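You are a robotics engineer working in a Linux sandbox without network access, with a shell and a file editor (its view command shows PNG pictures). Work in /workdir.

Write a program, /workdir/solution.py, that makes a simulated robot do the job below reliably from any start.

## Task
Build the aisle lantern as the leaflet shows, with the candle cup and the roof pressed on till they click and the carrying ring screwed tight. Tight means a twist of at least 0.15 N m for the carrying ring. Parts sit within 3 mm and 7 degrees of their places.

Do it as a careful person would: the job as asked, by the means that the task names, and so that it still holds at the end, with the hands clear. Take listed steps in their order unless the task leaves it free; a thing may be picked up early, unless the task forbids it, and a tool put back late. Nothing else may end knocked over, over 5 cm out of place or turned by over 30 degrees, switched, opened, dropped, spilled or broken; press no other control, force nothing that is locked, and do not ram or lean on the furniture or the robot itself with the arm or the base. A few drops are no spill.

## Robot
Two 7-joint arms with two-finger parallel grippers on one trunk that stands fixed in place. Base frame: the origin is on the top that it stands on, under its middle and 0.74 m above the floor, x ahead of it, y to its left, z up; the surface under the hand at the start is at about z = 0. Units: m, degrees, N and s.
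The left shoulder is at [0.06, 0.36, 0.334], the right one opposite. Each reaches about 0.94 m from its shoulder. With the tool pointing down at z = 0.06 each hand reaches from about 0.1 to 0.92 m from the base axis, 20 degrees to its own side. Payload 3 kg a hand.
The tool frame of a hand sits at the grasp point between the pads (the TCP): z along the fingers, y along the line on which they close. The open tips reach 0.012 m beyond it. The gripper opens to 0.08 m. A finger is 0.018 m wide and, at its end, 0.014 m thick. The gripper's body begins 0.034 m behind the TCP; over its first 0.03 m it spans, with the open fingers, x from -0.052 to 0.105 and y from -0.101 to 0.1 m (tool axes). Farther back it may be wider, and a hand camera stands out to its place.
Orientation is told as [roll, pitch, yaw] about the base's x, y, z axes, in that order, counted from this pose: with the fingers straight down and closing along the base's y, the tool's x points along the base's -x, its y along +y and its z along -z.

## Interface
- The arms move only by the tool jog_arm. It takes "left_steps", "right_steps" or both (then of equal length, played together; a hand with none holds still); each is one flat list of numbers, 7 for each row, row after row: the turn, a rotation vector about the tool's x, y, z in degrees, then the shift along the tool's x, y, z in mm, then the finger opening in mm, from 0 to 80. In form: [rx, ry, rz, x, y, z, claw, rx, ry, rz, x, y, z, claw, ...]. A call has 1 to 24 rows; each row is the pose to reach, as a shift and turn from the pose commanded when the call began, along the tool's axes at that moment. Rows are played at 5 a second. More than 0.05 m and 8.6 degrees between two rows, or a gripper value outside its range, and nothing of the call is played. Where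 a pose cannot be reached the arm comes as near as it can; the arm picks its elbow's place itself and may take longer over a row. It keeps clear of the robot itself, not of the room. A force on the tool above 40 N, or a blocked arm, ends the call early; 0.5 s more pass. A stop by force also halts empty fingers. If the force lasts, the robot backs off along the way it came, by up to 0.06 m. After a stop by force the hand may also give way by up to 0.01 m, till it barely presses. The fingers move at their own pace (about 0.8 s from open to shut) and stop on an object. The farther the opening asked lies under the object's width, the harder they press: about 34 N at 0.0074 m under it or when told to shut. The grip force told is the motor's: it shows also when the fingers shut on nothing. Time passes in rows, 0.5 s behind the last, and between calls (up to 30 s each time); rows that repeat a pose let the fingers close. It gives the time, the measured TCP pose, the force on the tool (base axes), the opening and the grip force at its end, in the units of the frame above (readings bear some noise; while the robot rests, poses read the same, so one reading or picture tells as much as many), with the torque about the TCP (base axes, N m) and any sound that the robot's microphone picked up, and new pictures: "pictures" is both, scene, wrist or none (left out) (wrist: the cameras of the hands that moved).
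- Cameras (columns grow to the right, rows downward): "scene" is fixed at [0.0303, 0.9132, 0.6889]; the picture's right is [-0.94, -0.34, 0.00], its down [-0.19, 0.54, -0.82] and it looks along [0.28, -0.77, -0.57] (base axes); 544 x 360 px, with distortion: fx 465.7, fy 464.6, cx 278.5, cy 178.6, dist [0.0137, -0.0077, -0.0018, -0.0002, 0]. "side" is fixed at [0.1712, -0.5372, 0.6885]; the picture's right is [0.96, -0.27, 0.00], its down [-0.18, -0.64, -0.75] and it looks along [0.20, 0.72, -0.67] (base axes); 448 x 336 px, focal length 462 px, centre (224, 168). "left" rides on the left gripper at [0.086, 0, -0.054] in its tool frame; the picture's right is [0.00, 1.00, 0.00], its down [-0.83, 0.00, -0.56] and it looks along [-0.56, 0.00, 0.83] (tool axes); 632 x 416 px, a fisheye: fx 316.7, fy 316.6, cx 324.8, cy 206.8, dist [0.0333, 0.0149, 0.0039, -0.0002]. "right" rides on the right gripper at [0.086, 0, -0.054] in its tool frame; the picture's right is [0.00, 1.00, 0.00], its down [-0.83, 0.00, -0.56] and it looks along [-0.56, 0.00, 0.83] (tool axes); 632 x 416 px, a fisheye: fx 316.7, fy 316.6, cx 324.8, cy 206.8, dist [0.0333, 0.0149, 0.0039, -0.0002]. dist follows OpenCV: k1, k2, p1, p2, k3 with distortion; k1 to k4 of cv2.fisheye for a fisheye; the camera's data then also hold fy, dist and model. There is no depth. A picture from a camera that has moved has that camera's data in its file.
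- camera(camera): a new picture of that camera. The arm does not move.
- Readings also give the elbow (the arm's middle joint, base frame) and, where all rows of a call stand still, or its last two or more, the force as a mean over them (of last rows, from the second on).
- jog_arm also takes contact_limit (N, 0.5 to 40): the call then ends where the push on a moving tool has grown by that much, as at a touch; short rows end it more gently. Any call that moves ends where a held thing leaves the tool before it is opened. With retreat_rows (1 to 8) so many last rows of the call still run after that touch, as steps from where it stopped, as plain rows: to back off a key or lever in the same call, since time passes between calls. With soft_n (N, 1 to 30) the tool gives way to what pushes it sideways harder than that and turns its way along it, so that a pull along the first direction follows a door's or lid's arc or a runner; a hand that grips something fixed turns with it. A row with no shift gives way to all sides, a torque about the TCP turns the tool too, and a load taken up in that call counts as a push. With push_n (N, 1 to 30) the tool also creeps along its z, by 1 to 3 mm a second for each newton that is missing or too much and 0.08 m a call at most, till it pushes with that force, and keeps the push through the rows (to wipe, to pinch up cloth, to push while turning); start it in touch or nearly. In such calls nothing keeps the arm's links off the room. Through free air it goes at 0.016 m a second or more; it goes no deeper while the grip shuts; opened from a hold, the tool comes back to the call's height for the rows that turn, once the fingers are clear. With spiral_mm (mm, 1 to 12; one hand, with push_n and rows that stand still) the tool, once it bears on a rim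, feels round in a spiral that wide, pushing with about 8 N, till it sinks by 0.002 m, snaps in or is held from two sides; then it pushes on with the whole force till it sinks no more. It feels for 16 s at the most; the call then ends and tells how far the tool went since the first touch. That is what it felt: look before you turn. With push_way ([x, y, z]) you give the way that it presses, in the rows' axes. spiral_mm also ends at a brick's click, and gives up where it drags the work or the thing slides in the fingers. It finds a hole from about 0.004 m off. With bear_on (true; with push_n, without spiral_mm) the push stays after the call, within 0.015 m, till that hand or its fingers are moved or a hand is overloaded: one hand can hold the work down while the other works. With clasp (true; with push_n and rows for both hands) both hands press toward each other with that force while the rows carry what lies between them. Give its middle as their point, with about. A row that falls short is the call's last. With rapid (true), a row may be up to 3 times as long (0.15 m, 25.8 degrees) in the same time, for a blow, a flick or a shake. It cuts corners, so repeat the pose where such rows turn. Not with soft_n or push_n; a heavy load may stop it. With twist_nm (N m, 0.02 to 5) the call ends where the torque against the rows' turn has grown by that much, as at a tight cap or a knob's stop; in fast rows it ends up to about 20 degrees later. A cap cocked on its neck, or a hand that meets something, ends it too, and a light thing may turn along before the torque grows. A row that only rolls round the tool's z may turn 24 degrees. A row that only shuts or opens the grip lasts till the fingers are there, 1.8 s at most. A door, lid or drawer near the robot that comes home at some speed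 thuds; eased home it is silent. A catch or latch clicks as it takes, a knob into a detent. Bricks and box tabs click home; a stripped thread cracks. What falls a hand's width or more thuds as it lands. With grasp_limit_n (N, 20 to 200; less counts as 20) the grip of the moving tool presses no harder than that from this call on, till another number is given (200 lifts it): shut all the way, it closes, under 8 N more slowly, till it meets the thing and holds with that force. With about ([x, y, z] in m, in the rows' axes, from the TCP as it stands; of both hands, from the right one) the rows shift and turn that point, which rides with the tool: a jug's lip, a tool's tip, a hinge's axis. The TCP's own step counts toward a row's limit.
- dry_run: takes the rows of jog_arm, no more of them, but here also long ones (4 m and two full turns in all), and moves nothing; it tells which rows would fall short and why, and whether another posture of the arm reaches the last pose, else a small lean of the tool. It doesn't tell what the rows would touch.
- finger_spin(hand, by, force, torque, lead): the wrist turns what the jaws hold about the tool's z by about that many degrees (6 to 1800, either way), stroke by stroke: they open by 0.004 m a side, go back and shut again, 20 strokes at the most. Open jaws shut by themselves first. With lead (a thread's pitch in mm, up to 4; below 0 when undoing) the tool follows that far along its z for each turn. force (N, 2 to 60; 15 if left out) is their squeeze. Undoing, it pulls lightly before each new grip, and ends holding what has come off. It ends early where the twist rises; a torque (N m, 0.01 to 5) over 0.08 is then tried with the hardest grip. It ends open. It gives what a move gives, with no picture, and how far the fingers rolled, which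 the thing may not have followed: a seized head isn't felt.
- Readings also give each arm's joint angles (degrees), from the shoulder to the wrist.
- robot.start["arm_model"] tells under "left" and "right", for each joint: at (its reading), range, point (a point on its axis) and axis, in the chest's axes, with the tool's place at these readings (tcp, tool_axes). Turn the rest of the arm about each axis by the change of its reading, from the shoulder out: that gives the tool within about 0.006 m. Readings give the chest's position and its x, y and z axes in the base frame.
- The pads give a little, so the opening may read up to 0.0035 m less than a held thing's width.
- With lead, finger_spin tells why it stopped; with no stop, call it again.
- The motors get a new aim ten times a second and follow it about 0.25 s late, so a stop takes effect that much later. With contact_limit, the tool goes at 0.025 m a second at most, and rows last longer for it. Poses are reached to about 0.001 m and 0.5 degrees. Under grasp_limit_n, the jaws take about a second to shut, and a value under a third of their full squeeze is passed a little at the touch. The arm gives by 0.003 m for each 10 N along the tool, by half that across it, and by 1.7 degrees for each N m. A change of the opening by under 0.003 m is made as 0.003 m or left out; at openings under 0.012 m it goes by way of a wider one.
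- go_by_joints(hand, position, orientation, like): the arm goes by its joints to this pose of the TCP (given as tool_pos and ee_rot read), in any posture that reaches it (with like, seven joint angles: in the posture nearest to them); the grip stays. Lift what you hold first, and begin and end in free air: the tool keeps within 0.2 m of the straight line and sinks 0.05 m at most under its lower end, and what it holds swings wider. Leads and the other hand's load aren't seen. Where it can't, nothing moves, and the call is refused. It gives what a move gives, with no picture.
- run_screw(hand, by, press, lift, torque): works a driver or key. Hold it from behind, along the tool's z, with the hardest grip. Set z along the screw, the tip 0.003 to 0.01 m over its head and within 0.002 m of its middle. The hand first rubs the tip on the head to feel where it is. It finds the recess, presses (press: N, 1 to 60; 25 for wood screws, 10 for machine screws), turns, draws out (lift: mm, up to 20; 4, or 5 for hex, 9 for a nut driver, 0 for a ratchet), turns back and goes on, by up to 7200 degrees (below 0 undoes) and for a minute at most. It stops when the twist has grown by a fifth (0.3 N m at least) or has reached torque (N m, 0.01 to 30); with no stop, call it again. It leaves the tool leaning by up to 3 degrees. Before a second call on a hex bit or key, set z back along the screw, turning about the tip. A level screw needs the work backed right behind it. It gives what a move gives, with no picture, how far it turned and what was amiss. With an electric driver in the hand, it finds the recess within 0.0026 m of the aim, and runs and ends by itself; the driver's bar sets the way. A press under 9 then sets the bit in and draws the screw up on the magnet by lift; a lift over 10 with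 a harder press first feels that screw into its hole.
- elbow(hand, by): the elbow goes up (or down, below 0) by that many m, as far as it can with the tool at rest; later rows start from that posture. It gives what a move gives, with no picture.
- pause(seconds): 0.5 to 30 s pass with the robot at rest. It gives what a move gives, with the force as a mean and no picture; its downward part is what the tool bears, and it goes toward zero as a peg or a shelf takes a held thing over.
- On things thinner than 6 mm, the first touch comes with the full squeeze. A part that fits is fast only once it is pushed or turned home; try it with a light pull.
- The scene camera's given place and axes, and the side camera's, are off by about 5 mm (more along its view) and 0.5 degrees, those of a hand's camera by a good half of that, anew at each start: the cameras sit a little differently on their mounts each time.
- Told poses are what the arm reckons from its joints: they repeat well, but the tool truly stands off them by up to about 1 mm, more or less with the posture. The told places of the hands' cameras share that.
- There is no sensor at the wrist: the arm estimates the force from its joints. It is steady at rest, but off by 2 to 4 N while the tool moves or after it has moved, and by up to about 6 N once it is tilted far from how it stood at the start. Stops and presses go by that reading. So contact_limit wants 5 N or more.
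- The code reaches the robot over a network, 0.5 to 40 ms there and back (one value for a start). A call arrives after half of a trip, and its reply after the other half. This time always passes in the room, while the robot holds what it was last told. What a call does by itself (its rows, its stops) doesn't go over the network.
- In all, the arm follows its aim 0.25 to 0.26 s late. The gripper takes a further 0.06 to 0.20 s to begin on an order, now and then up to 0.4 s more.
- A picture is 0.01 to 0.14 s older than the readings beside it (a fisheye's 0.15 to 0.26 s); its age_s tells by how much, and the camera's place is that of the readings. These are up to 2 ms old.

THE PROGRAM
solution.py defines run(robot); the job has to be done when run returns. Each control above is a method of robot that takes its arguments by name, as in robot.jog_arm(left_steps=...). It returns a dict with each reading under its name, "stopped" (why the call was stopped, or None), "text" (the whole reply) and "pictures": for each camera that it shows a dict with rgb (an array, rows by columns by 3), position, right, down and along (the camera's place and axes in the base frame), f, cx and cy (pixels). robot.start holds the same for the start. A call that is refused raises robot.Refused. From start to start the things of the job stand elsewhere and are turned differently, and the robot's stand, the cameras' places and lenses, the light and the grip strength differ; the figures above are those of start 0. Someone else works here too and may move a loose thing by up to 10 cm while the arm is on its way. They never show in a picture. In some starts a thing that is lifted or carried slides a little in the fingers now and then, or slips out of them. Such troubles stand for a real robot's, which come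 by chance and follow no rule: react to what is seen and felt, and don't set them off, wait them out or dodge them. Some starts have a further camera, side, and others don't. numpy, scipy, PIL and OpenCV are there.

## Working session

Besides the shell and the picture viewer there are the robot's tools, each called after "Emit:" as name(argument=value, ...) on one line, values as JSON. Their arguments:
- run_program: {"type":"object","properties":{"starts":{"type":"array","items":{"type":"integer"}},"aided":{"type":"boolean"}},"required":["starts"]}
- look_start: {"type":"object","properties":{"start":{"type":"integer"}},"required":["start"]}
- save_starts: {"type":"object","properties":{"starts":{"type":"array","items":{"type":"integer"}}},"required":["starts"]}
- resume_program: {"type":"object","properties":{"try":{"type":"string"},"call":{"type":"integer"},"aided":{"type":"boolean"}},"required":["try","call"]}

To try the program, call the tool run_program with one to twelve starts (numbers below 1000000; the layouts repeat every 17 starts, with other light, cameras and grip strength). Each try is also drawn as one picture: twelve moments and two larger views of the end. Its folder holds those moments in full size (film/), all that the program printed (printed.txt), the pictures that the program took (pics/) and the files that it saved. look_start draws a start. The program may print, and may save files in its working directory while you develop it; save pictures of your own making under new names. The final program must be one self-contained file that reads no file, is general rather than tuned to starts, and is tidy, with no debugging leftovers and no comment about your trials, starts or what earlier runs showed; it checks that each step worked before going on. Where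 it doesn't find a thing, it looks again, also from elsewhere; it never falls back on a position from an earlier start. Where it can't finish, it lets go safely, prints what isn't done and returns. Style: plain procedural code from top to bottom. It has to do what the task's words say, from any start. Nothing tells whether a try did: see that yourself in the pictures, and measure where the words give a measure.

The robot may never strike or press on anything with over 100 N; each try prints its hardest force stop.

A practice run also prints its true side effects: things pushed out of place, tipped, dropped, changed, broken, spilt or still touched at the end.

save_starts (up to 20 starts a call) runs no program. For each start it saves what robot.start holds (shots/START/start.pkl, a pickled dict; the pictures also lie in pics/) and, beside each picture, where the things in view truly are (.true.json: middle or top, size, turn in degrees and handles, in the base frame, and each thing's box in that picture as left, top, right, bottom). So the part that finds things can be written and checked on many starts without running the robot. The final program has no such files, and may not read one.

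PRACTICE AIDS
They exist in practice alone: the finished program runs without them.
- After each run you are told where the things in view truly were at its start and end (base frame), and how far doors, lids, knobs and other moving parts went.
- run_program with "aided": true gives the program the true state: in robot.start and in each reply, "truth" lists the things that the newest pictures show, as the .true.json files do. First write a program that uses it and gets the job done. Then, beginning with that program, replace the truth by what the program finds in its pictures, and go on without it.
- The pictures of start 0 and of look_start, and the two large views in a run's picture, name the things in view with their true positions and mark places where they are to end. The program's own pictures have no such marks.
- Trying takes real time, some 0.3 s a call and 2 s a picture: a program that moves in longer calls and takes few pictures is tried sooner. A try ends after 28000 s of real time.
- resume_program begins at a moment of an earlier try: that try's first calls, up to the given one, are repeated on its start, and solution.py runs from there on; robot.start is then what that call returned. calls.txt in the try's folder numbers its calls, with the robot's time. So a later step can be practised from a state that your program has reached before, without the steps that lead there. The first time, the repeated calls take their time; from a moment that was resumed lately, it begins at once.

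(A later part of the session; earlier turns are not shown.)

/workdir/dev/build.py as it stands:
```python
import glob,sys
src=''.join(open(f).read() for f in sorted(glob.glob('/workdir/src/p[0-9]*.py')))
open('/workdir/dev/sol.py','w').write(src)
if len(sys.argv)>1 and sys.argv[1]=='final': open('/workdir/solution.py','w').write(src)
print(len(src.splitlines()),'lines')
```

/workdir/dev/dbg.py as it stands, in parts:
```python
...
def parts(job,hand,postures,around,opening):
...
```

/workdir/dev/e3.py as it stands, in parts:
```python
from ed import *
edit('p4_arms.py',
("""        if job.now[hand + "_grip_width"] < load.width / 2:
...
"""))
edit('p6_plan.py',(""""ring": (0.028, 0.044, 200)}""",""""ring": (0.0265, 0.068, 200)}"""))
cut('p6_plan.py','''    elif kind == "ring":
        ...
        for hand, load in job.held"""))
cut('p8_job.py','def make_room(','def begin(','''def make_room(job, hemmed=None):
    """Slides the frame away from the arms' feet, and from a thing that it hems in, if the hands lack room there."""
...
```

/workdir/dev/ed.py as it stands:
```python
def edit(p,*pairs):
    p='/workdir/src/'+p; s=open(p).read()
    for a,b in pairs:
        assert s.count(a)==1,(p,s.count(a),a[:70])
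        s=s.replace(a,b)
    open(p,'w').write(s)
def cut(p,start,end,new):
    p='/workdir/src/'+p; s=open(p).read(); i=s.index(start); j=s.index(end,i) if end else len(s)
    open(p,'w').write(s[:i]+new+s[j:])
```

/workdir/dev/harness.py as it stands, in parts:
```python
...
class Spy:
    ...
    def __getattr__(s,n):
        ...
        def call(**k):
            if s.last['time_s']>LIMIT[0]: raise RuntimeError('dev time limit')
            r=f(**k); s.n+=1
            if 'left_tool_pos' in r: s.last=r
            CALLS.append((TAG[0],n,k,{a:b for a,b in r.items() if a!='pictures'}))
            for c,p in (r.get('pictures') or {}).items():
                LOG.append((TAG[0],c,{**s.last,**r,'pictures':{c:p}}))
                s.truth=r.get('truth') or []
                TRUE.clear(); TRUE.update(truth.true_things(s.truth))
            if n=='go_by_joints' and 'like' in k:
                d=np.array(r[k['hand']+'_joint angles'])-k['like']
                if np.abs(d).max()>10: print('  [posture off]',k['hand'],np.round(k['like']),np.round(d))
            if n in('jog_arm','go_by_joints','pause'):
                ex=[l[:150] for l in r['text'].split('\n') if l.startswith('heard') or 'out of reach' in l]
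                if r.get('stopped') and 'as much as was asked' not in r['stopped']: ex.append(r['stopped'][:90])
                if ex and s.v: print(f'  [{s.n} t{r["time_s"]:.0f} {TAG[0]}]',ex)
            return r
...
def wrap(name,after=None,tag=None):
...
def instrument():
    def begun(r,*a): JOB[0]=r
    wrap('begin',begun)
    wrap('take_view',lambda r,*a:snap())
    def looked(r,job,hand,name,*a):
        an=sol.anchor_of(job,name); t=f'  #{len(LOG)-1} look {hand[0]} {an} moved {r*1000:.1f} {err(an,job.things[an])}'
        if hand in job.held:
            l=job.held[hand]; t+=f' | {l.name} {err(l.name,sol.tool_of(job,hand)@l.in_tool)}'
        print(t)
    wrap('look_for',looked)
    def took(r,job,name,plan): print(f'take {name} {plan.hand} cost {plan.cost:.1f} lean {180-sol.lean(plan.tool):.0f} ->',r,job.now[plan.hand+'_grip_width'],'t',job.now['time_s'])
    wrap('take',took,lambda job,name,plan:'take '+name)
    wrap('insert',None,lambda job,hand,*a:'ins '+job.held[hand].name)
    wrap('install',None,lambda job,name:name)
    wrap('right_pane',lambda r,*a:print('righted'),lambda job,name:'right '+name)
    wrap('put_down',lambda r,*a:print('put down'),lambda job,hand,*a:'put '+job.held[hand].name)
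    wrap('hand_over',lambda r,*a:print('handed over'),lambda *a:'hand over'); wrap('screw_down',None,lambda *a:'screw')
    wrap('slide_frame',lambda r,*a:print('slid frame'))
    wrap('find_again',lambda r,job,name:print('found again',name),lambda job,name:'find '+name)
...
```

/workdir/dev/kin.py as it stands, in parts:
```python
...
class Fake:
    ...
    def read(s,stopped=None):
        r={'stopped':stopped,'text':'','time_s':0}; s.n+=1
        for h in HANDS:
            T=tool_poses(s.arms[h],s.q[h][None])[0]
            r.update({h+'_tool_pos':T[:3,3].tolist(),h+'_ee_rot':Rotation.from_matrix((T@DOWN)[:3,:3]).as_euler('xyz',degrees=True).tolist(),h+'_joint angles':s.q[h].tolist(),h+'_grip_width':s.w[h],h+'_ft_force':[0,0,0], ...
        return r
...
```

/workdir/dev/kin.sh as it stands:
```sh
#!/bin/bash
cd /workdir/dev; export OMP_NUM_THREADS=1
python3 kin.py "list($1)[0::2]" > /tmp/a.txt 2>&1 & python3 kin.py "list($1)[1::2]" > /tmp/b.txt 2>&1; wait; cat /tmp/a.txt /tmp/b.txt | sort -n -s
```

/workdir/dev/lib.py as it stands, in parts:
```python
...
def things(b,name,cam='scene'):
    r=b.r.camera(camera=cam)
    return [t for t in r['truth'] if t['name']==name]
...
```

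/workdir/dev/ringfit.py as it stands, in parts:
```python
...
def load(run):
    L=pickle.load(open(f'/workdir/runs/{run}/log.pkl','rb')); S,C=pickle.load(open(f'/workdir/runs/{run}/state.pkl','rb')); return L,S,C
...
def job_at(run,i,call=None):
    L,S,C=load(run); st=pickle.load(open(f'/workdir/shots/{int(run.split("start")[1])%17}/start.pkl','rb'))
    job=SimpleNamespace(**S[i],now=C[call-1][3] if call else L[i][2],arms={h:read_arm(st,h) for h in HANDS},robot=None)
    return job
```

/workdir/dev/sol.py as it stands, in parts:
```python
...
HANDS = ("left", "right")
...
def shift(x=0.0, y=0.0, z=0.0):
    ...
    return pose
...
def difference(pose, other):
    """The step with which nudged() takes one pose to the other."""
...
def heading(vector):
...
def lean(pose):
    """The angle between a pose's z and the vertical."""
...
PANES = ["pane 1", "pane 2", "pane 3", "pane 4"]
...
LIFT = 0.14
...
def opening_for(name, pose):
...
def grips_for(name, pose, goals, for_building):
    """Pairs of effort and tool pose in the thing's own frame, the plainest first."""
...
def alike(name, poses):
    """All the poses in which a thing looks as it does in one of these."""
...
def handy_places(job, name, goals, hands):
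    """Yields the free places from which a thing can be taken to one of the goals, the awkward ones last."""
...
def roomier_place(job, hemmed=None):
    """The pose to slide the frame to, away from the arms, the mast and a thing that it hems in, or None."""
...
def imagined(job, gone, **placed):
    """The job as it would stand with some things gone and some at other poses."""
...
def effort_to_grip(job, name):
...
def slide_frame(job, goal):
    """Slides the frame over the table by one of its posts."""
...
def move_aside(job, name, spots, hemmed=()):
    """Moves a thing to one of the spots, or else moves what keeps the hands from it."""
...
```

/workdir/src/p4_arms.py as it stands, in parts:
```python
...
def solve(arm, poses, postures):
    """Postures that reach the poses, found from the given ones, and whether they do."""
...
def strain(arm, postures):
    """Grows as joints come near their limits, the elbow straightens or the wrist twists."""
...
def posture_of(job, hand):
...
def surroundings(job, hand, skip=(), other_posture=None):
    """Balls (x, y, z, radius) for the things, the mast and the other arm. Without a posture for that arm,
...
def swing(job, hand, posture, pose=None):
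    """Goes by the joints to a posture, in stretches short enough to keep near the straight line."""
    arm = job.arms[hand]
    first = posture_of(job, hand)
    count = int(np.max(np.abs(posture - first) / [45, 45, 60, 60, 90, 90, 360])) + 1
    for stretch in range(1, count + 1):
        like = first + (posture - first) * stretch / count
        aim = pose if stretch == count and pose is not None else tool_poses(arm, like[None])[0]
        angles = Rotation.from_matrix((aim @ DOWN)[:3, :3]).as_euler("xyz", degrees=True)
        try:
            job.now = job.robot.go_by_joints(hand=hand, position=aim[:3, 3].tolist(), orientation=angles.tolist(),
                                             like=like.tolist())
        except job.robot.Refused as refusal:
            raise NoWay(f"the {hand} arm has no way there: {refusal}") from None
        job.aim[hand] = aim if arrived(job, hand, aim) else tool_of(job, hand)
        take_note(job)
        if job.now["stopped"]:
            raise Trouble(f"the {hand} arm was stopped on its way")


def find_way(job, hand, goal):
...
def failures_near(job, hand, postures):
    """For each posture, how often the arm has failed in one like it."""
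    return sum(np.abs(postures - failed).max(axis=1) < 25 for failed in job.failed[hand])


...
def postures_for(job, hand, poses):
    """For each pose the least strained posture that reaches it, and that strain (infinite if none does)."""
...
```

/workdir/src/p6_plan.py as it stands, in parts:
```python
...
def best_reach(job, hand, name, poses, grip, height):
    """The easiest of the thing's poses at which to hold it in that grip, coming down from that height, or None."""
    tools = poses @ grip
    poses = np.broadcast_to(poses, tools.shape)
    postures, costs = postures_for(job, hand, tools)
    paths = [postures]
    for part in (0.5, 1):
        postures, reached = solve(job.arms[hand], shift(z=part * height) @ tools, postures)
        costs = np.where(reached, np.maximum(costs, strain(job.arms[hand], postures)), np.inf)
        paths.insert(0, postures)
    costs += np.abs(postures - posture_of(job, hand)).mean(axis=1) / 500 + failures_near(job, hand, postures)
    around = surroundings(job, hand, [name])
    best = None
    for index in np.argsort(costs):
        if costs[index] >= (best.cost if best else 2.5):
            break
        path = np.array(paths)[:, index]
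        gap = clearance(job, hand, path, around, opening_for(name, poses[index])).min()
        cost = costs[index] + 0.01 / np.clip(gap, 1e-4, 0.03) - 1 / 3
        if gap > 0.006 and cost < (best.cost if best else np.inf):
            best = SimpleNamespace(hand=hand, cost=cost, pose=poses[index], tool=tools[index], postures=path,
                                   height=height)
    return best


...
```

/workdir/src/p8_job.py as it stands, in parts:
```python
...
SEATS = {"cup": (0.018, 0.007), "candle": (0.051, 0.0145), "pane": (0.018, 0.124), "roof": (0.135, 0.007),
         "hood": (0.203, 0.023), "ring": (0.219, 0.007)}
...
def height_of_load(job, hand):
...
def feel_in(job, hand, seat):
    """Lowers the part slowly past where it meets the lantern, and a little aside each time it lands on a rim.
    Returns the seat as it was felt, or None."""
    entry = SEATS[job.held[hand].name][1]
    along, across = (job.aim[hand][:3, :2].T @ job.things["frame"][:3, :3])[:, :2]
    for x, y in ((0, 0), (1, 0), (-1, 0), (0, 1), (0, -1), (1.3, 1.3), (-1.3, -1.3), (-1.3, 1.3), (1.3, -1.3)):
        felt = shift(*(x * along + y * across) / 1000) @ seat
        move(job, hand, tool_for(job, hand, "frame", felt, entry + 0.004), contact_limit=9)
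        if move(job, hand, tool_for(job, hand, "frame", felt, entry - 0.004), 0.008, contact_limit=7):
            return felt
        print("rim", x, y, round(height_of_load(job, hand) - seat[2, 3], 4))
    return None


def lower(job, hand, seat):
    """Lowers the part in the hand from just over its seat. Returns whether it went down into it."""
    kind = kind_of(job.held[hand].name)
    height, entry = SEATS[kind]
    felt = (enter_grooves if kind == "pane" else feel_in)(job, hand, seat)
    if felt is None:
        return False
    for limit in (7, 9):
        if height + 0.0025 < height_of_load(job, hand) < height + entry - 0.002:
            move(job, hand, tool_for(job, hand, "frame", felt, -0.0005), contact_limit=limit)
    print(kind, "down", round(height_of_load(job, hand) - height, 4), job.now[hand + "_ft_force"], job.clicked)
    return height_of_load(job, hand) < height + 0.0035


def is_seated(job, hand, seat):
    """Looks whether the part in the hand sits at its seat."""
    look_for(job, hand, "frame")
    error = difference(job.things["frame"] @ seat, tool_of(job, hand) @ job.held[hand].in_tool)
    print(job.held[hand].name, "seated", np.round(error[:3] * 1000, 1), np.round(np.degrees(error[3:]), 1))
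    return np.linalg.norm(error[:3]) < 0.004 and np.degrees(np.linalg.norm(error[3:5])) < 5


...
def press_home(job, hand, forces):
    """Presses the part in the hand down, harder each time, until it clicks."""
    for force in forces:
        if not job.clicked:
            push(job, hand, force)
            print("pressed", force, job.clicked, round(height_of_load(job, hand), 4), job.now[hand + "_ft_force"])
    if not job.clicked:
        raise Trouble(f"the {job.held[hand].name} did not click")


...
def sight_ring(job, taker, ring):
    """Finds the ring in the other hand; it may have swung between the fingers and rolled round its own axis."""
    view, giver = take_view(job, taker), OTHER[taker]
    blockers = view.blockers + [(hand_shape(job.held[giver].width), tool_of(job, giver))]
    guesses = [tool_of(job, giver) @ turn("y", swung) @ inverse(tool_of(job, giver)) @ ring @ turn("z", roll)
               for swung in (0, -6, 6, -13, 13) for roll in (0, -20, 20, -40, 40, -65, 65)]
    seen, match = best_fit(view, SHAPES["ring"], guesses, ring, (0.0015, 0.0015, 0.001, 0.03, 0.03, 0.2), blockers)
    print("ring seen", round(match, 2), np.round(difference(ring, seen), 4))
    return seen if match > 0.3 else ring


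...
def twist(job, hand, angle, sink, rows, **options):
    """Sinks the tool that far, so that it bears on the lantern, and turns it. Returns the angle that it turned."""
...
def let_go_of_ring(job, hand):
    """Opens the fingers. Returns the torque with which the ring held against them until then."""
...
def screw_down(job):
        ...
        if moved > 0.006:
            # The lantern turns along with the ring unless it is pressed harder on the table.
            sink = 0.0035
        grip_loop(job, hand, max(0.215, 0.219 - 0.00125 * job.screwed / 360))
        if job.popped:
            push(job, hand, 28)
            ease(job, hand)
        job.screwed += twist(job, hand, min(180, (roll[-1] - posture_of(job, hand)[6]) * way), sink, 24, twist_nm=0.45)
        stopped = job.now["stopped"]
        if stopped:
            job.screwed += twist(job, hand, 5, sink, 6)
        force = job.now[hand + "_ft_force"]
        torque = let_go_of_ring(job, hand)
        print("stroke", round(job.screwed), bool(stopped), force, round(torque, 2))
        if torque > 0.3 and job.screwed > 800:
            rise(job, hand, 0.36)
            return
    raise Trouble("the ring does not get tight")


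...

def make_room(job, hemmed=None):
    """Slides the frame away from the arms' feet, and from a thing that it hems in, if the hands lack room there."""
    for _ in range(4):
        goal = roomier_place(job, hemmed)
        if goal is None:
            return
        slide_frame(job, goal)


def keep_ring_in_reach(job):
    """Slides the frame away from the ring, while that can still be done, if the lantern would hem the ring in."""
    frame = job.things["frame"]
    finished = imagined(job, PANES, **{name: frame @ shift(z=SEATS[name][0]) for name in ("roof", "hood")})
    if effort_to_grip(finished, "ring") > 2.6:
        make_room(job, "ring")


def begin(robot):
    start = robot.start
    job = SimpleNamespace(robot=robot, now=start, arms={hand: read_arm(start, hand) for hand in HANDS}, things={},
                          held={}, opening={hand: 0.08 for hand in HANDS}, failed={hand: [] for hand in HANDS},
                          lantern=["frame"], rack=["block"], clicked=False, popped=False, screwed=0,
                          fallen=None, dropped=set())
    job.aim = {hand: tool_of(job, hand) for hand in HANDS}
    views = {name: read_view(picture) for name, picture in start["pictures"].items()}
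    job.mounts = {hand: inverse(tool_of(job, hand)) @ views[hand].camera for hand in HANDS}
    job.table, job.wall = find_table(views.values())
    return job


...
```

```bash
cd /workdir/dev; export OMP_NUM_THREADS=1; python3 - <<'E'
from ed import *
edit('p4_arms.py',('''    """For each posture, how often the arm has failed in one like it."""
    return sum(np.abs(postures - failed).max(axis=1) < 25 for failed in job.failed[hand])
''','''    """For each posture, how often the arm has failed in one like it; with the wrist rolled elsewhere, that counts half."""
    return sum((np.abs(postures - failed)[:, :joints].max(axis=1) < 25) / 2 for failed in job.failed[hand] for joints in (6, 7))
'''))
edit('p6_plan.py',('''    costs += np.abs(postures - posture_of(job, hand)).mean(axis=1) / 500 + failures_near(job, hand, postures)
''','''    costs += np.abs(postures - posture_of(job, hand)).mean(axis=1) / 500 + failures_near(job, hand, postures)
    costs += (np.abs(np.diff(paths, axis=0)).max(axis=(0, 2)) / 20 - 1.5).clip(0)  # The elbow should not have to swing round.
'''))
edit('p8_job.py',('''        print("rim", x, y, round(height_of_load(job, hand) - seat[2, 3], 4))
''',''),('''    print(kind, "down", round(height_of_load(job, hand) - height, 4), job.now[hand + "_ft_force"], job.clicked)
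''',''),('''    print(job.held[hand].name, "seated", np.round(error[:3] * 1000, 1), np.round(np.degrees(error[3:]), 1))
''',''),('''            print("pressed", force, job.clicked, round(height_of_load(job, hand), 4), job.now[hand + "_ft_force"])
''',''),('''    print("ring seen", round(match, 2), np.round(difference(ring, seen), 4))
''',''),('''        stopped = job.now["stopped"]
        if stopped:
            job.screwed += twist(job, hand, 5, sink, 6)
        force = job.now[hand + "_ft_force"]
        torque = let_go_of_ring(job, hand)
        print("stroke", round(job.screwed), bool(stopped), force, round(torque, 2))
        if torque > 0.3 and job.screwed > 800:
''','''        if job.now["stopped"]:
            job.screwed += twist(job, hand, 5, sink, 6)
        if let_go_of_ring(job, hand) > 0.3 and job.screwed > 800:
'''))
s=open('harness.py').read()
s=s.replace('''    wrap('slide_frame',''','''    wrap('lower',lambda r,job,hand,seat:print(' lower',r,round(sol.height_of_load(job,hand)-seat[2,3],4),job.clicked))
    wrap('push',lambda r,job,hand,f:print(' pushed',f,job.clicked,job.now[hand+'_ft_force']))
    wrap('let_go_of_ring',lambda r,job,hand:print(' stroke',round(job.screwed),round(r,2)))
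    wrap('sight_ring',lambda r,job,taker,ring:print(' ring seen',np.round(sol.difference(ring,r),3)))
    wrap('slide_frame',''')
s=s.replace('''            r=f(**k); s.n+=1
''','''            try: r=f(**k)
            except s.Refused: print('  [refused]',n,k.get('hand'),np.round(k.get('like',[])),np.round(k.get('position',[]),2),'from',np.round(s.last.get(str(k.get('hand'))+'_joint angles',[]))); raise
            s.n+=1
''')
open('harness.py','w').write(s)
E
python3 build.py; ./kin.sh "range(17)"
```

```text
1936 lines
0  fr:r-0.1/-0 cu:r0.5/-0 ca:r1.9/-0 pa:r0.9/-0 pa:r0.9/-0 pa:r0.9/-0 pa:l1.9/15 ro:l1.3/30 > ro:r0.1/-0 ho:r0.2/-0 ri:l2.4/-18 > ri:r0.1/-0 (43s)
1  cu:r0.5/-0 ca:r0.6/-0 pa:r0.9/-0 pa:r0.9/-0 pa:l1.0/-0 pa:l0.2/-0 ro:r0.8/-0 ho:l0.5/-0 ri:l1.5/15 > ri:r0.1/-0 (28s)
2  cu:r0.5/-0 ca:r1.5/-0 fr:l0.1/-0 pa:l0.9/-0 pa:l0.9/-0 pa:l0.9/-0 pa:l0.2/-0 ro:r0.3/-0 ho:l1.6/30 ri:l3.2/52 > ri:r0.1/-0 (32s)
3  cu:r1.6/-18 > cu:l0.6/-0 ca:l0.8/-0 pa:l0.9/-0 pa:l0.9/-0 pa:l0.9/-0 pa:l0.5/-0 ro:l0.6/-0 ho:l0.3/-0 ri:r3.1/42 > ri:r0.1/-0 (29s)
4  fr:l-0.1/-0 cu:r3.2/42 > cu:r0.6/-0 ca:r1.9/-0 pa:r0.9/-0 pa:r0.9/-0 pa:r0.9/-0 pa:r0.2/-0 ro:r0.0/-0 ho:l0.3/-0 ri:l3.2/-18 > ri:l0.0/-0 (40s)
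5  cu:l4.2/62 > cu:r0.6/-0 fr:r-0.2/-0 ca:r1.9/30 > ca:r0.7/-0 pa:r0.9/-0 pa:r0.9/-0 pa:r0.9/-0 pa:r0.3/-0 ro:l0.7/15 > ro:l0.1/-0 ho:r0.3/-0 ri:l0.4/-0 (52s)
6  fr:r0.2/-0 cu:r0.7/-0 ca:l2.5/52 > ca:r0.7/-0 pa:r0.9/-0 pa:r1.0/-0 pa:r1.7/15 pa:l2.4/15 ro:l0.8/15 > ro:r0.8/-0 ho:r1.2/15 ri:l2.2/30 > ri:l0.0/-0 (47s)
7  cu:r0.5/-0 ca:l1.2/-0 pa:l0.9/-0 pa:l0.9/-0 pa:r1.0/-0 pa:r0.2/-0 ro:r0.8/15 > ro:r0.1/-0 ho:r0.3/-0 ri:r0.3/-0 (18s)
8  cu:r1.6/-0 ca:r0.7/-0 pa:r0.9/-0 pa:r0.9/-0 pa:r0.9/-0 pa:r0.3/-0 ro:r0.0/-0 ho:l0.4/-0 ri:r1.1/-18 > ri:r0.1/-0 (21s)
9  cu:r1.7/-18 > cu:r0.5/-0 ca:r1.0/-0 pa:r0.9/-0 pa:r0.9/-0 pa:l1.0/-0 pa:l0.2/-0 ro:l1.6/30 > ro:l0.1/-0 ho:r0.4/-0 ri:r0.3/-0 (30s)
10  fr:r-0.2/-0 cu:r0.5/-0 ca:r1.2/15 > ca:r0.7/-0 pa:r0.9/-0 pa:r0.9/-0 pa:r1.1/-0 pa:r0.6/-0 ro:l0.2/-0 > ro:r0.7/-0 ho:r0.8/15 ri:l2.3/15 > ri:l0.2/-0 (36s)
11  fr:r-0.2/-0 cu:r0.6/-0 ca:r0.6/-0 pa:r0.9/-0 pa:r0.9/-0 pa:r0.9/-0 pa:r0.2/-0 ro:r0.1/-0 ho:r0.3/-0 ri:l3.0/-30 > ri:l0.1/-0 (34s)
12  cu:r1.6/-18 > cu:r0.5/-0 ca:r1.0/-0 pa:r0.9/-0 pa:r0.9/-0 pa:l1.0/-0 pa:r1.1/15 ro:r0.1/-0 FAIL the hands cannot get at the hood (30s)
13  fr:r-0.1/-0 cu:r0.6/-0 ca:l0.9/15 > ca:r0.7/-0 pa:r0.9/-0 pa:r0.9/-0 pa:r0.9/-0 pa:r0.9/15 ro:l1.9/42 > ro:r0.1/-0 ho:r1.0/15 ri:l0.3/-0 (24s)
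14  cu:r1.0/-0 ca:r0.7/-0 pa:r0.9/-0 pa:r0.9/-0 pa:l1.1/-0 pa:l2.0/15 ro:l0.4/-0 ho:r0.4/-0 ri:r2.7/-18 > ri:r0.1/-0 (31s)
15  cu:r0.7/-0 ca:r1.7/-18 > ca:r0.7/-0 pa:r0.9/-0 pa:r0.9/-0 pa:r0.9/-0 pa:r0.5/-0 ro:l1.6/30 > ro:l0.9/-0 ho:r0.8/-0 ri:r0.3/-0 (29s)
16  fr:r-0.2/-0 cu:r1.2/15 > cu:r0.5/-0 ca:r0.7/-0 fr:r-0.2/-0 pa:r1.0/-0 pa:r1.9/-0 pa:l1.9/-0 pa:r3.6/30 ro:l0.2/-0 > ro:r0.1/-0 ho:l3.5/42 ri:r3.3/15 > ri:r0.1/-0 (53s)
```

```bash
cd /workdir/dev; export OMP_NUM_THREADS=1; cat > t_why.py <<'E'
from ringfit import *
from dbg import parts
np.set_printoptions(suppress=True,precision=3,linewidth=200)
def why(job,name):
  for hand in HANDS:
    for effort,grip in grips_for(name,job.things[name],[],False):
        tools=alike(name,[job.things[name]])@grip
        q,c=postures_for(job,hand,tools); paths=[q]
        for part in (0.5,1):
            q,r=solve(job.arms[hand],shift(z=part*LIFT)@tools,q); c=np.where(r,np.maximum(c,strain(job.arms[hand],q)),np.inf); paths.append(q)
        around=surroundings(job,hand,[name]); res=[]
        for i in np.flatnonzero(c<4):
            p=parts(job,hand,np.array(paths)[:,i],around,opening_for(name,job.things[name]))
            res.append((min(p)[0],c[i],heading(tools[i][:3,0]),p,paths[0][i]))
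        res.sort(key=lambda r:-r[0])
        for b in res[:2]: print(hand[0],f'lean {180-lean(tools[0]):.0f} gap {b[0]:.3f} c {b[1]:.1f} camdir {b[2]:.0f}',min(b[3])[1],np.round(b[4]))
if __name__=='__main__':
    L,S,C=load('027_start80'); job=job_at('027_start80',max(S),229); job.failed={h:[] for h in HANDS}; job.held={}
    why(job,'hood')
E
python3 t_why.py
```

```text
l lean 0 gap 0.000 c 0.4 camdir -75 box0 [0.39 0.17 0.14 0.  ] [ 47.  28. -19. 141.  38.  15.  98.]
l lean 0 gap 0.000 c 0.5 camdir -60 box0 [0.39 0.17 0.14 0.  ] [  -7.   29.   21.  141.  -40.   15. -189.]
l lean 15 gap 0.000 c 0.0 camdir -180 box3 [0.4  0.18 0.15 0.  ] [ 16.  27.   3. 135.   6.  32.  14.]
l lean 15 gap 0.000 c 0.0 camdir -165 box3 [0.4  0.18 0.15 0.  ] [ 13.  27.   6. 136.  11.  30.  23.]
l lean 18 gap 0.000 c 0.5 camdir -60 box0 [0.4  0.14 0.14 0.  ] [  -5.   31.   26.  132.  -40.   41. -186.]
l lean 18 gap 0.000 c 0.3 camdir -45 box3 [0.57 0.13 0.04 0.  ] [  27.   28.   -4.  133.   -8.   36. -195.]
l lean 30 gap 0.000 c 0.1 camdir -135 box5 [0.59 0.26 0.1  0.  ] [ -1.  30.  15. 132.  29.  39.  32.]
l lean 30 gap 0.000 c 0.1 camdir -120 box5 [0.59 0.26 0.1  0.  ] [ -5.  29.  19. 136.  38.  32.  37.]
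l lean 42 gap 0.000 c 0.1 camdir -120 box0 [0.59 0.19 0.11 0.  ] [-11.  33.  20. 131.  42.  44.  30.]
l lean 42 gap 0.000 c 0.2 camdir -105 box5 [0.58 0.32 0.07 0.  ] [-16.  32.  26. 136.  56.  35.  30.]
l lean 30 gap -0.003 c 0.2 camdir 75 handtable [ -11.   29.   25.  139.   50.   24. -140.]
l lean 30 gap -0.003 c 0.2 camdir -45 handtable [  29.   33.   -5.  124.  -10.   53. -193.]
l lean 52 gap 0.000 c 0.2 camdir -105 box0 [0.59 0.21 0.1  0.  ] [-20.  36.  25. 133.  58.  44.  25.]
l lean 52 gap 0.000 c 0.3 camdir -90 box0 [0.57 0.26 0.05 0.  ] [-59.  59.  57. 144.  21.  11.  55.]
l lean 62 gap -0.011 c 0.1 camdir 105 handtable [ 48.  47. -13. 108. -26.  79. -23.]
l lean 62 gap -0.011 c 0.0 camdir 120 handtable [ 41.  50.  -9. 101. -19.  87. -18.]
r lean 0 gap 0.000 c 0.8 camdir 105 box0 [0.39 0.17 0.14 0.  ] [ 68.  55. -18.  86.  22.  42. 116.]
r lean 0 gap 0.000 c 0.3 camdir 120 box0 [0.39 0.17 0.14 0.  ] [ 73.  56. -24.  86.  29.  44.  97.]
r lean 15 gap 0.000 c 0.0 camdir -180 box3 [0.4  0.18 0.15 0.  ] [46. 58.  6. 76.  8. 57. 45.]
r lean 15 gap 0.000 c 0.0 camdir -165 box3 [0.4  0.18 0.15 0.  ] [48. 59.  4. 72.  6. 61. 32.]
r lean 18 gap 0.000 c 0.0 camdir -60 box0 [0.4  0.14 0.14 0.  ] [ 40.  52.  12.  93.  14.  32. -84.]
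r lean 18 gap 0.000 c 0.0 camdir -45 box3 [0.57 0.13 0.04 0.  ] [ 41.  53.  12.  88.  14.  39. -98.]
r lean 30 gap 0.000 c 0.1 camdir -90 box0 [0.57 0.21 0.05 0.  ] [ 61.  75.  -7.  42.  -9.  88. -31.]
r lean 30 gap 0.000 c 0.0 camdir -75 box0 [0.39 0.18 0.12 0.  ] [ 64.  68. -10.  57. -13.  77. -41.]
r lean 42 gap 0.000 c 0.0 camdir -60 box0 [0.39 0.17 0.14 0.  ] [ 71.  71. -15.  55. -20.  79. -49.]
r lean 42 gap 0.000 c 0.1 camdir 105 box0 [0.4  0.17 0.13 0.  ] [ 18.  58.  37. 100.  35.  14.  76.]
r lean 30 gap -0.003 c 0.9 camdir 90 handtable [  53.   76.   10.   41.  -25.   90. -206.]
r lean 30 gap -0.003 c 0.8 camdir 120 handtable [ 84.  70. -39.  69.  12.  65. 116.]
r lean 52 gap 0.000 c 0.1 camdir 105 box0 [0.59 0.16 0.11 0.  ] [  9.  65.  46. 100.  43.  14.  61.]
r lean 52 gap 0.000 c 0.1 camdir 120 box1 [0.58 0.15 0.08 0.  ] [16. 61. 35. 92. 41. 34. 59.]
r lean 62 gap -0.011 c 0.2 camdir 105 handtable [ 3. 72. 52. 98. 50. 17. 48.]
r lean 62 gap -0.011 c 0.2 camdir 120 handtable [12. 66. 38. 90. 47. 39. 51.]
```

```bash
cd /workdir/dev; export OMP_NUM_THREADS=1; grep -h -E "moved ([2-9][0-9]|1[0-9][0-9])\.|moved inf" ../runs/02[2-7]*/trace.txt | awk '{print $4,$6}' | sort | awk '{a[$1]=a[$1]" "$2} END{for(k in a)print k,a[k]}'; ls -d ../runs/02[2-7]* | cut -d/ -f3 | cut -d_ -f1 | uniq -c; for d in ../runs/027* ../runs/024*; do echo -n "$(basename $d): "; grep -h -E "moved ([2-9][0-9]|1[0-9][0-9])\.|moved inf|slipped" $d/trace.txt | cut -c1-60 | tr '\n' ';'; echo; done
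```

```text
ring  111.6 146.7 20.9 24.2 24.6 26.5 26.7 29.6 31.2 31.7 34.3 35.0 40.9 49.2 52.5 54.2 59.4 63.1 65.0 66.3 68.7 inf inf inf inf
frame  137.2 144.6 83.2
candle  130.7 24.2 24.3 24.3 24.4 24.7 25.8 29.9 30.0 30.2 30.2 31.5 31.6 31.9 32.8 49.6 50.1 50.2 53.1 53.3 53.5 54.3 54.3 54.3 54.3 54.4 54.6 54.6 55.3 55.4 55.7 55.7 56.0 56.0 56.1 56.1 56.2 56.3 56.4 56.5 56.5 56.5 56.6 56.6 57.2 57.2 57.3 57.3 57.5 57.5 57.6 57.9 58.1 59.8 59.9 59.9 60.1 60.1 61.3 61.4 61.7 64.0 65.4 66.3 66.6 66.6 66.6 66.7 72.7 72.8 72.8 72.8 73.2 73.4 73.7 73.7 93.9 inf inf inf inf inf inf inf inf inf inf inf inf inf inf inf inf inf inf inf inf inf inf inf inf inf inf inf inf inf inf inf inf inf inf inf inf inf inf inf inf inf
cup  77.7 79.9
roof  23.9 28.6 41.2 76.4 inf inf
      4 022
      4 023
     12 024
     12 025
      8 026
     12 027
027_start68: 
027_start70: 
027_start72:   #9 look r frame moved 137.2 err(-30.0,-68.1,-0.5;40);  #10 look r frame moved 144.6 err(3.2,1.7,-0.5;-2);
027_start73:   #25 look r candle moved 130.7 err(-0.3,1.0,-0.0;0);
027_start74: 
027_start78:   #57 look r roof moved 76.4 err(-3.5,0.7,-0.0;0);
027_start79: 
027_start80: 
027_start81:   #9 look r frame moved 83.2 err(0.8,-2.4,-0.5;1);
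027_start82:   #52 look r ring moved 29.6 err(1.7,2.2,-0.9;0);
027_start83: 
027_start84: ring: the ring slipped out of the fingers;
024_start17: 
024_start19: Trouble: the hood slipped out of the fingers;  #67 look l ring moved 20.9 err(6.8,-1.5,0.1;0);
024_start20: Trouble: the pane 4 slipped out of the fingers;
024_start21: 
024_start22: 
024_start23: Trouble: the roof slipped out of the fingers;Trouble: the roof slipped out of the fingers;  #83 look l ring moved 24.6 err(1.1,0.2,-1.7;0);Trouble: the ring slipped out of the fingers;Trouble: the ring slipped out of the fingers;
024_start26:   #9 look r cup moved 79.9 err(0.5,-1.2,-0.0;0);Trouble: the candle slipped out of the fingers;
024_start27: Trouble: the cup slipped out of the fingers;Trouble: the roof slipped out of the fingers;
024_start28: 
024_start29: 
024_start31:   #63 look r roof moved 28.6 err(5.4,11.1,-87.0;10) | ring e;  #64 look r roof moved 41.2 err(0.3,14.5,-87.0;17) | ring e;  #67 look r roof moved 23.9 err(-7.3,-7.9,-26.0;20) | ring ;  #78 look r roof moved inf err(145.9,385.1,-570.0;42) | rin;  #85 look r roof moved inf err(142.6,391.2,-570.0;35) | rin;Trouble: the ring slipped out of the fingers;  #95 look l ring moved 146.7 err(65.4,23.3,-69.7;0);  #96 look l ring moved 111.6 err(-32.1,29.3,-69.7;0);  #97 look l ring moved 63.1 err(-35.6,-10.8,-69.7;0);  #99 look l ring moved 65.0 err(0.6,3.1,-69.8;0);  #100 look l ring moved 59.4 err(-44.9,-7.8,-69.7;0);  #102 look l ring moved 35.0 err(-49.4,17.6,-69.7;0);  #103 look l ring moved 66.3 err(2.3,-2.3,-69.8;0);  #104 look l ring moved 40.9 err(-13.3,-12.1,-69.8;0);  #105 look l ring moved 49.2 err(-22.6,13.4,-69.7;0);  #106 look l ring moved 68.7 err(-41.7,-33.1,-69.7;0);
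024_start33: Trouble: the roof slipped out of the fingers;Trouble: the ring slipped out of the fingers;
```

```bash
cd /workdir/dev; export OMP_NUM_THREADS=1; python3 - <<'E'
from ed import *
cut('p8_job.py','def make_room(job','def begin(robot)','''def make_room(job):
    """Slides the frame away from the arms' feet if the hands lack room there."""
    for _ in range(4):
        goal = roomier_place(job)
        if goal is None:
            return
        slide_frame(job, goal)


def keep_in_reach(job, name, before):
    """Moves a part, or else the frame while that can still be done, if the lantern would hem the part in once the
    parts that come before it are on."""
    for _ in range(4):
        later = imagined(job, PANES, **{part: job.things["frame"] @ shift(z=SEATS[part][0]) for part in before})
        effort_later = effort_to_grip(later, name)
        if effort_later < 2.6:
            return
        effort, goal = effort_to_grip(job, name), roomier_place(job, name)
        if effort < (effort_later - 1 if goal is None else 2):
            move_aside(job, name, handy_places(later, name, [], HANDS))
        elif goal is not None:
            slide_frame(job, goal)
        else:
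            return


''')
edit('p8_job.py',('''            keep_ring_in_reach(job)
''','''            keep_in_reach(job, "roof", [])
            keep_in_reach(job, "ring", ["roof", "hood"])
            keep_in_reach(job, "hood", ["roof"])
'''))
E
python3 build.py; ./kin.sh "range(17)"
```

```text
1947 lines
0  fr:r-0.1/-0 cu:r0.5/-0 ca:r1.9/-0 pa:r0.9/-0 pa:r0.9/-0 pa:r0.9/-0 pa:l1.9/15 ro:l1.3/30 > ro:r0.1/-0 ho:r0.2/-0 ri:l2.4/-18 > ri:r0.1/-0 (39s)
1  cu:r0.5/-0 ca:r0.6/-0 pa:r0.9/-0 pa:r0.9/-0 pa:l1.0/-0 pa:l0.2/-0 ro:r0.8/-0 ho:l0.5/-0 ri:l1.5/15 > ri:r0.1/-0 (28s)
2  cu:r0.5/-0 ca:r1.5/-0 fr:l0.1/-0 pa:l0.9/-0 pa:l0.9/-0 pa:l0.9/-0 pa:l0.2/-0 ro:r0.3/-0 ho:l1.6/30 ri:l3.2/52 > ri:r0.1/-0 (38s)
3  cu:r1.6/-18 > cu:l0.6/-0 ca:l0.8/-0 pa:l0.9/-0 pa:l0.9/-0 pa:l0.9/-0 pa:l0.5/-0 ro:l0.6/-0 ho:l0.3/-0 ri:r3.1/42 > ri:r0.1/-0 (32s)
4  fr:l-0.1/-0 cu:r3.2/42 > cu:r0.6/-0 ca:r1.9/-0 pa:r0.9/-0 pa:r0.9/-0 pa:r0.9/-0 pa:r0.2/-0 ro:r0.0/-0 ho:l0.3/-0 ri:l3.2/-18 > ri:l0.0/-0 (42s)
5  cu:l4.2/62 > cu:r0.6/-0 fr:r-0.2/-0 ca:r1.9/30 > ca:r0.7/-0 pa:r0.9/-0 pa:r0.9/-0 pa:r0.9/-0 pa:r0.3/-0 ro:l0.7/15 > ro:l0.1/-0 ho:r0.3/-0 ri:l0.4/-0 (39s)
6  fr:r0.2/-0 cu:r0.7/-0 ca:l2.5/52 > ca:r0.7/-0 pa:r0.9/-0 pa:r1.0/-0 pa:r1.7/15 pa:l2.4/15 ro:l0.8/15 > ro:r0.8/-0 ho:r1.2/15 ri:l2.2/30 > ri:l0.0/-0 (31s)
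7  cu:r0.5/-0 ca:l1.2/-0 pa:l0.9/-0 pa:l0.9/-0 pa:r1.0/-0 pa:r0.2/-0 ro:r0.8/15 > ro:r0.1/-0 ho:r0.3/-0 ri:r0.3/-0 (12s)
8  cu:r1.6/-0 ca:r0.7/-0 pa:r0.9/-0 pa:r0.9/-0 pa:r0.9/-0 pa:r0.3/-0 ro:r0.0/-0 ho:l0.4/-0 ri:r1.1/-18 > ri:r0.1/-0 (13s)
9  cu:r1.7/-18 > cu:r0.5/-0 ca:r1.0/-0 pa:r0.9/-0 pa:r0.9/-0 pa:l1.0/-0 pa:l0.2/-0 ro:l1.6/30 > ro:l0.1/-0 ho:r0.4/-0 ri:r0.3/-0 (23s)
10  fr:r-0.2/-0 cu:r0.5/-0 ca:r1.2/15 > ca:r0.7/-0 pa:r0.9/-0 pa:r0.9/-0 pa:r1.1/-0 pa:r0.6/-0 ro:l0.2/-0 > ro:r0.7/-0 ho:r0.8/15 ri:l2.3/15 > ri:l0.2/-0 (28s)
11  fr:r-0.2/-0 cu:r0.6/-0 ca:r0.6/-0 pa:r0.9/-0 pa:r0.9/-0 pa:r0.9/-0 pa:r0.2/-0 ro:r0.1/-0 ho:r0.3/-0 ri:l3.0/-30 > ri:l0.1/-0 (28s)
12  cu:r1.6/-18 > cu:r0.5/-0 ca:r1.0/-0 ho:r0.1/-0 > pa:r0.9/-0 pa:r0.9/-0 pa:l1.0/-0 pa:r1.1/15 ro:r0.1/-0 ho:r0.2/-0 ri:r0.9/15 > ri:r0.0/-0 (31s)
13  fr:r-0.1/-0 cu:r0.6/-0 ca:l0.9/15 > ca:r0.7/-0 pa:r0.9/-0 pa:r0.9/-0 pa:r0.9/-0 pa:r0.9/15 ro:l1.9/42 > ro:r0.1/-0 ho:r1.0/15 ri:l0.3/-0 (20s)
14  cu:r1.0/-0 ca:r0.7/-0 pa:r0.9/-0 pa:r0.9/-0 pa:l1.1/-0 pa:l2.0/15 ro:l0.4/-0 ho:r0.4/-0 ri:r2.7/-18 > ri:r0.1/-0 (29s)
15  cu:r0.7/-0 ca:r1.7/-18 > ca:r0.7/-0 pa:r0.9/-0 pa:r0.9/-0 pa:r0.9/-0 pa:r0.5/-0 ro:l1.6/30 > ro:l0.9/-0 ho:r0.8/-0 ri:r0.3/-0 (21s)
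16  fr:r-0.2/-0 cu:r1.2/15 > cu:r0.5/-0 ca:r0.7/-0 fr:r-0.2/-0 ho:r1.2/-0 > pa:r1.0/-0 pa:r1.9/-0 pa:l1.9/-0 pa:r3.6/30 ro:l0.2/-0 > ro:r0.1/-0 ho:r0.3/-0 ri:r3.2/15 > ri:r0.1/-0 (73s)
```

```bash
cd /workdir/dev; cat build.py; cp /workdir/solution.py stub.py; cat stub.py; python3 build.py final; cd /workdir; python3 -m pyflakes solution.py 2>&1 | head; cp -r src src_bak_0300; cd dev; mkdir -p /tmp/k1; cp sol.py kin.py truth.py /tmp/k1/; cd /tmp/k1; OMP_NUM_THREADS=1 nohup nice python3 kin.py "[(l,s) for s in (1,2,3) for l in range(17)]" > /tmp/k1/out.txt 2>&1 &
```

```text
import glob,sys
src=''.join(open(f).read() for f in sorted(glob.glob('/workdir/src/p[0-9]*.py')))
open('/workdir/dev/sol.py','w').write(src)
if len(sys.argv)>1 and sys.argv[1]=='final': open('/workdir/solution.py','w').write(src)
print(len(src.splitlines()),'lines')
import sys
sys.path.insert(0,'/workdir/dev')
import harness
def run(robot): harness.main(robot)
1947 lines
python3.13: No module named pyflakes
```

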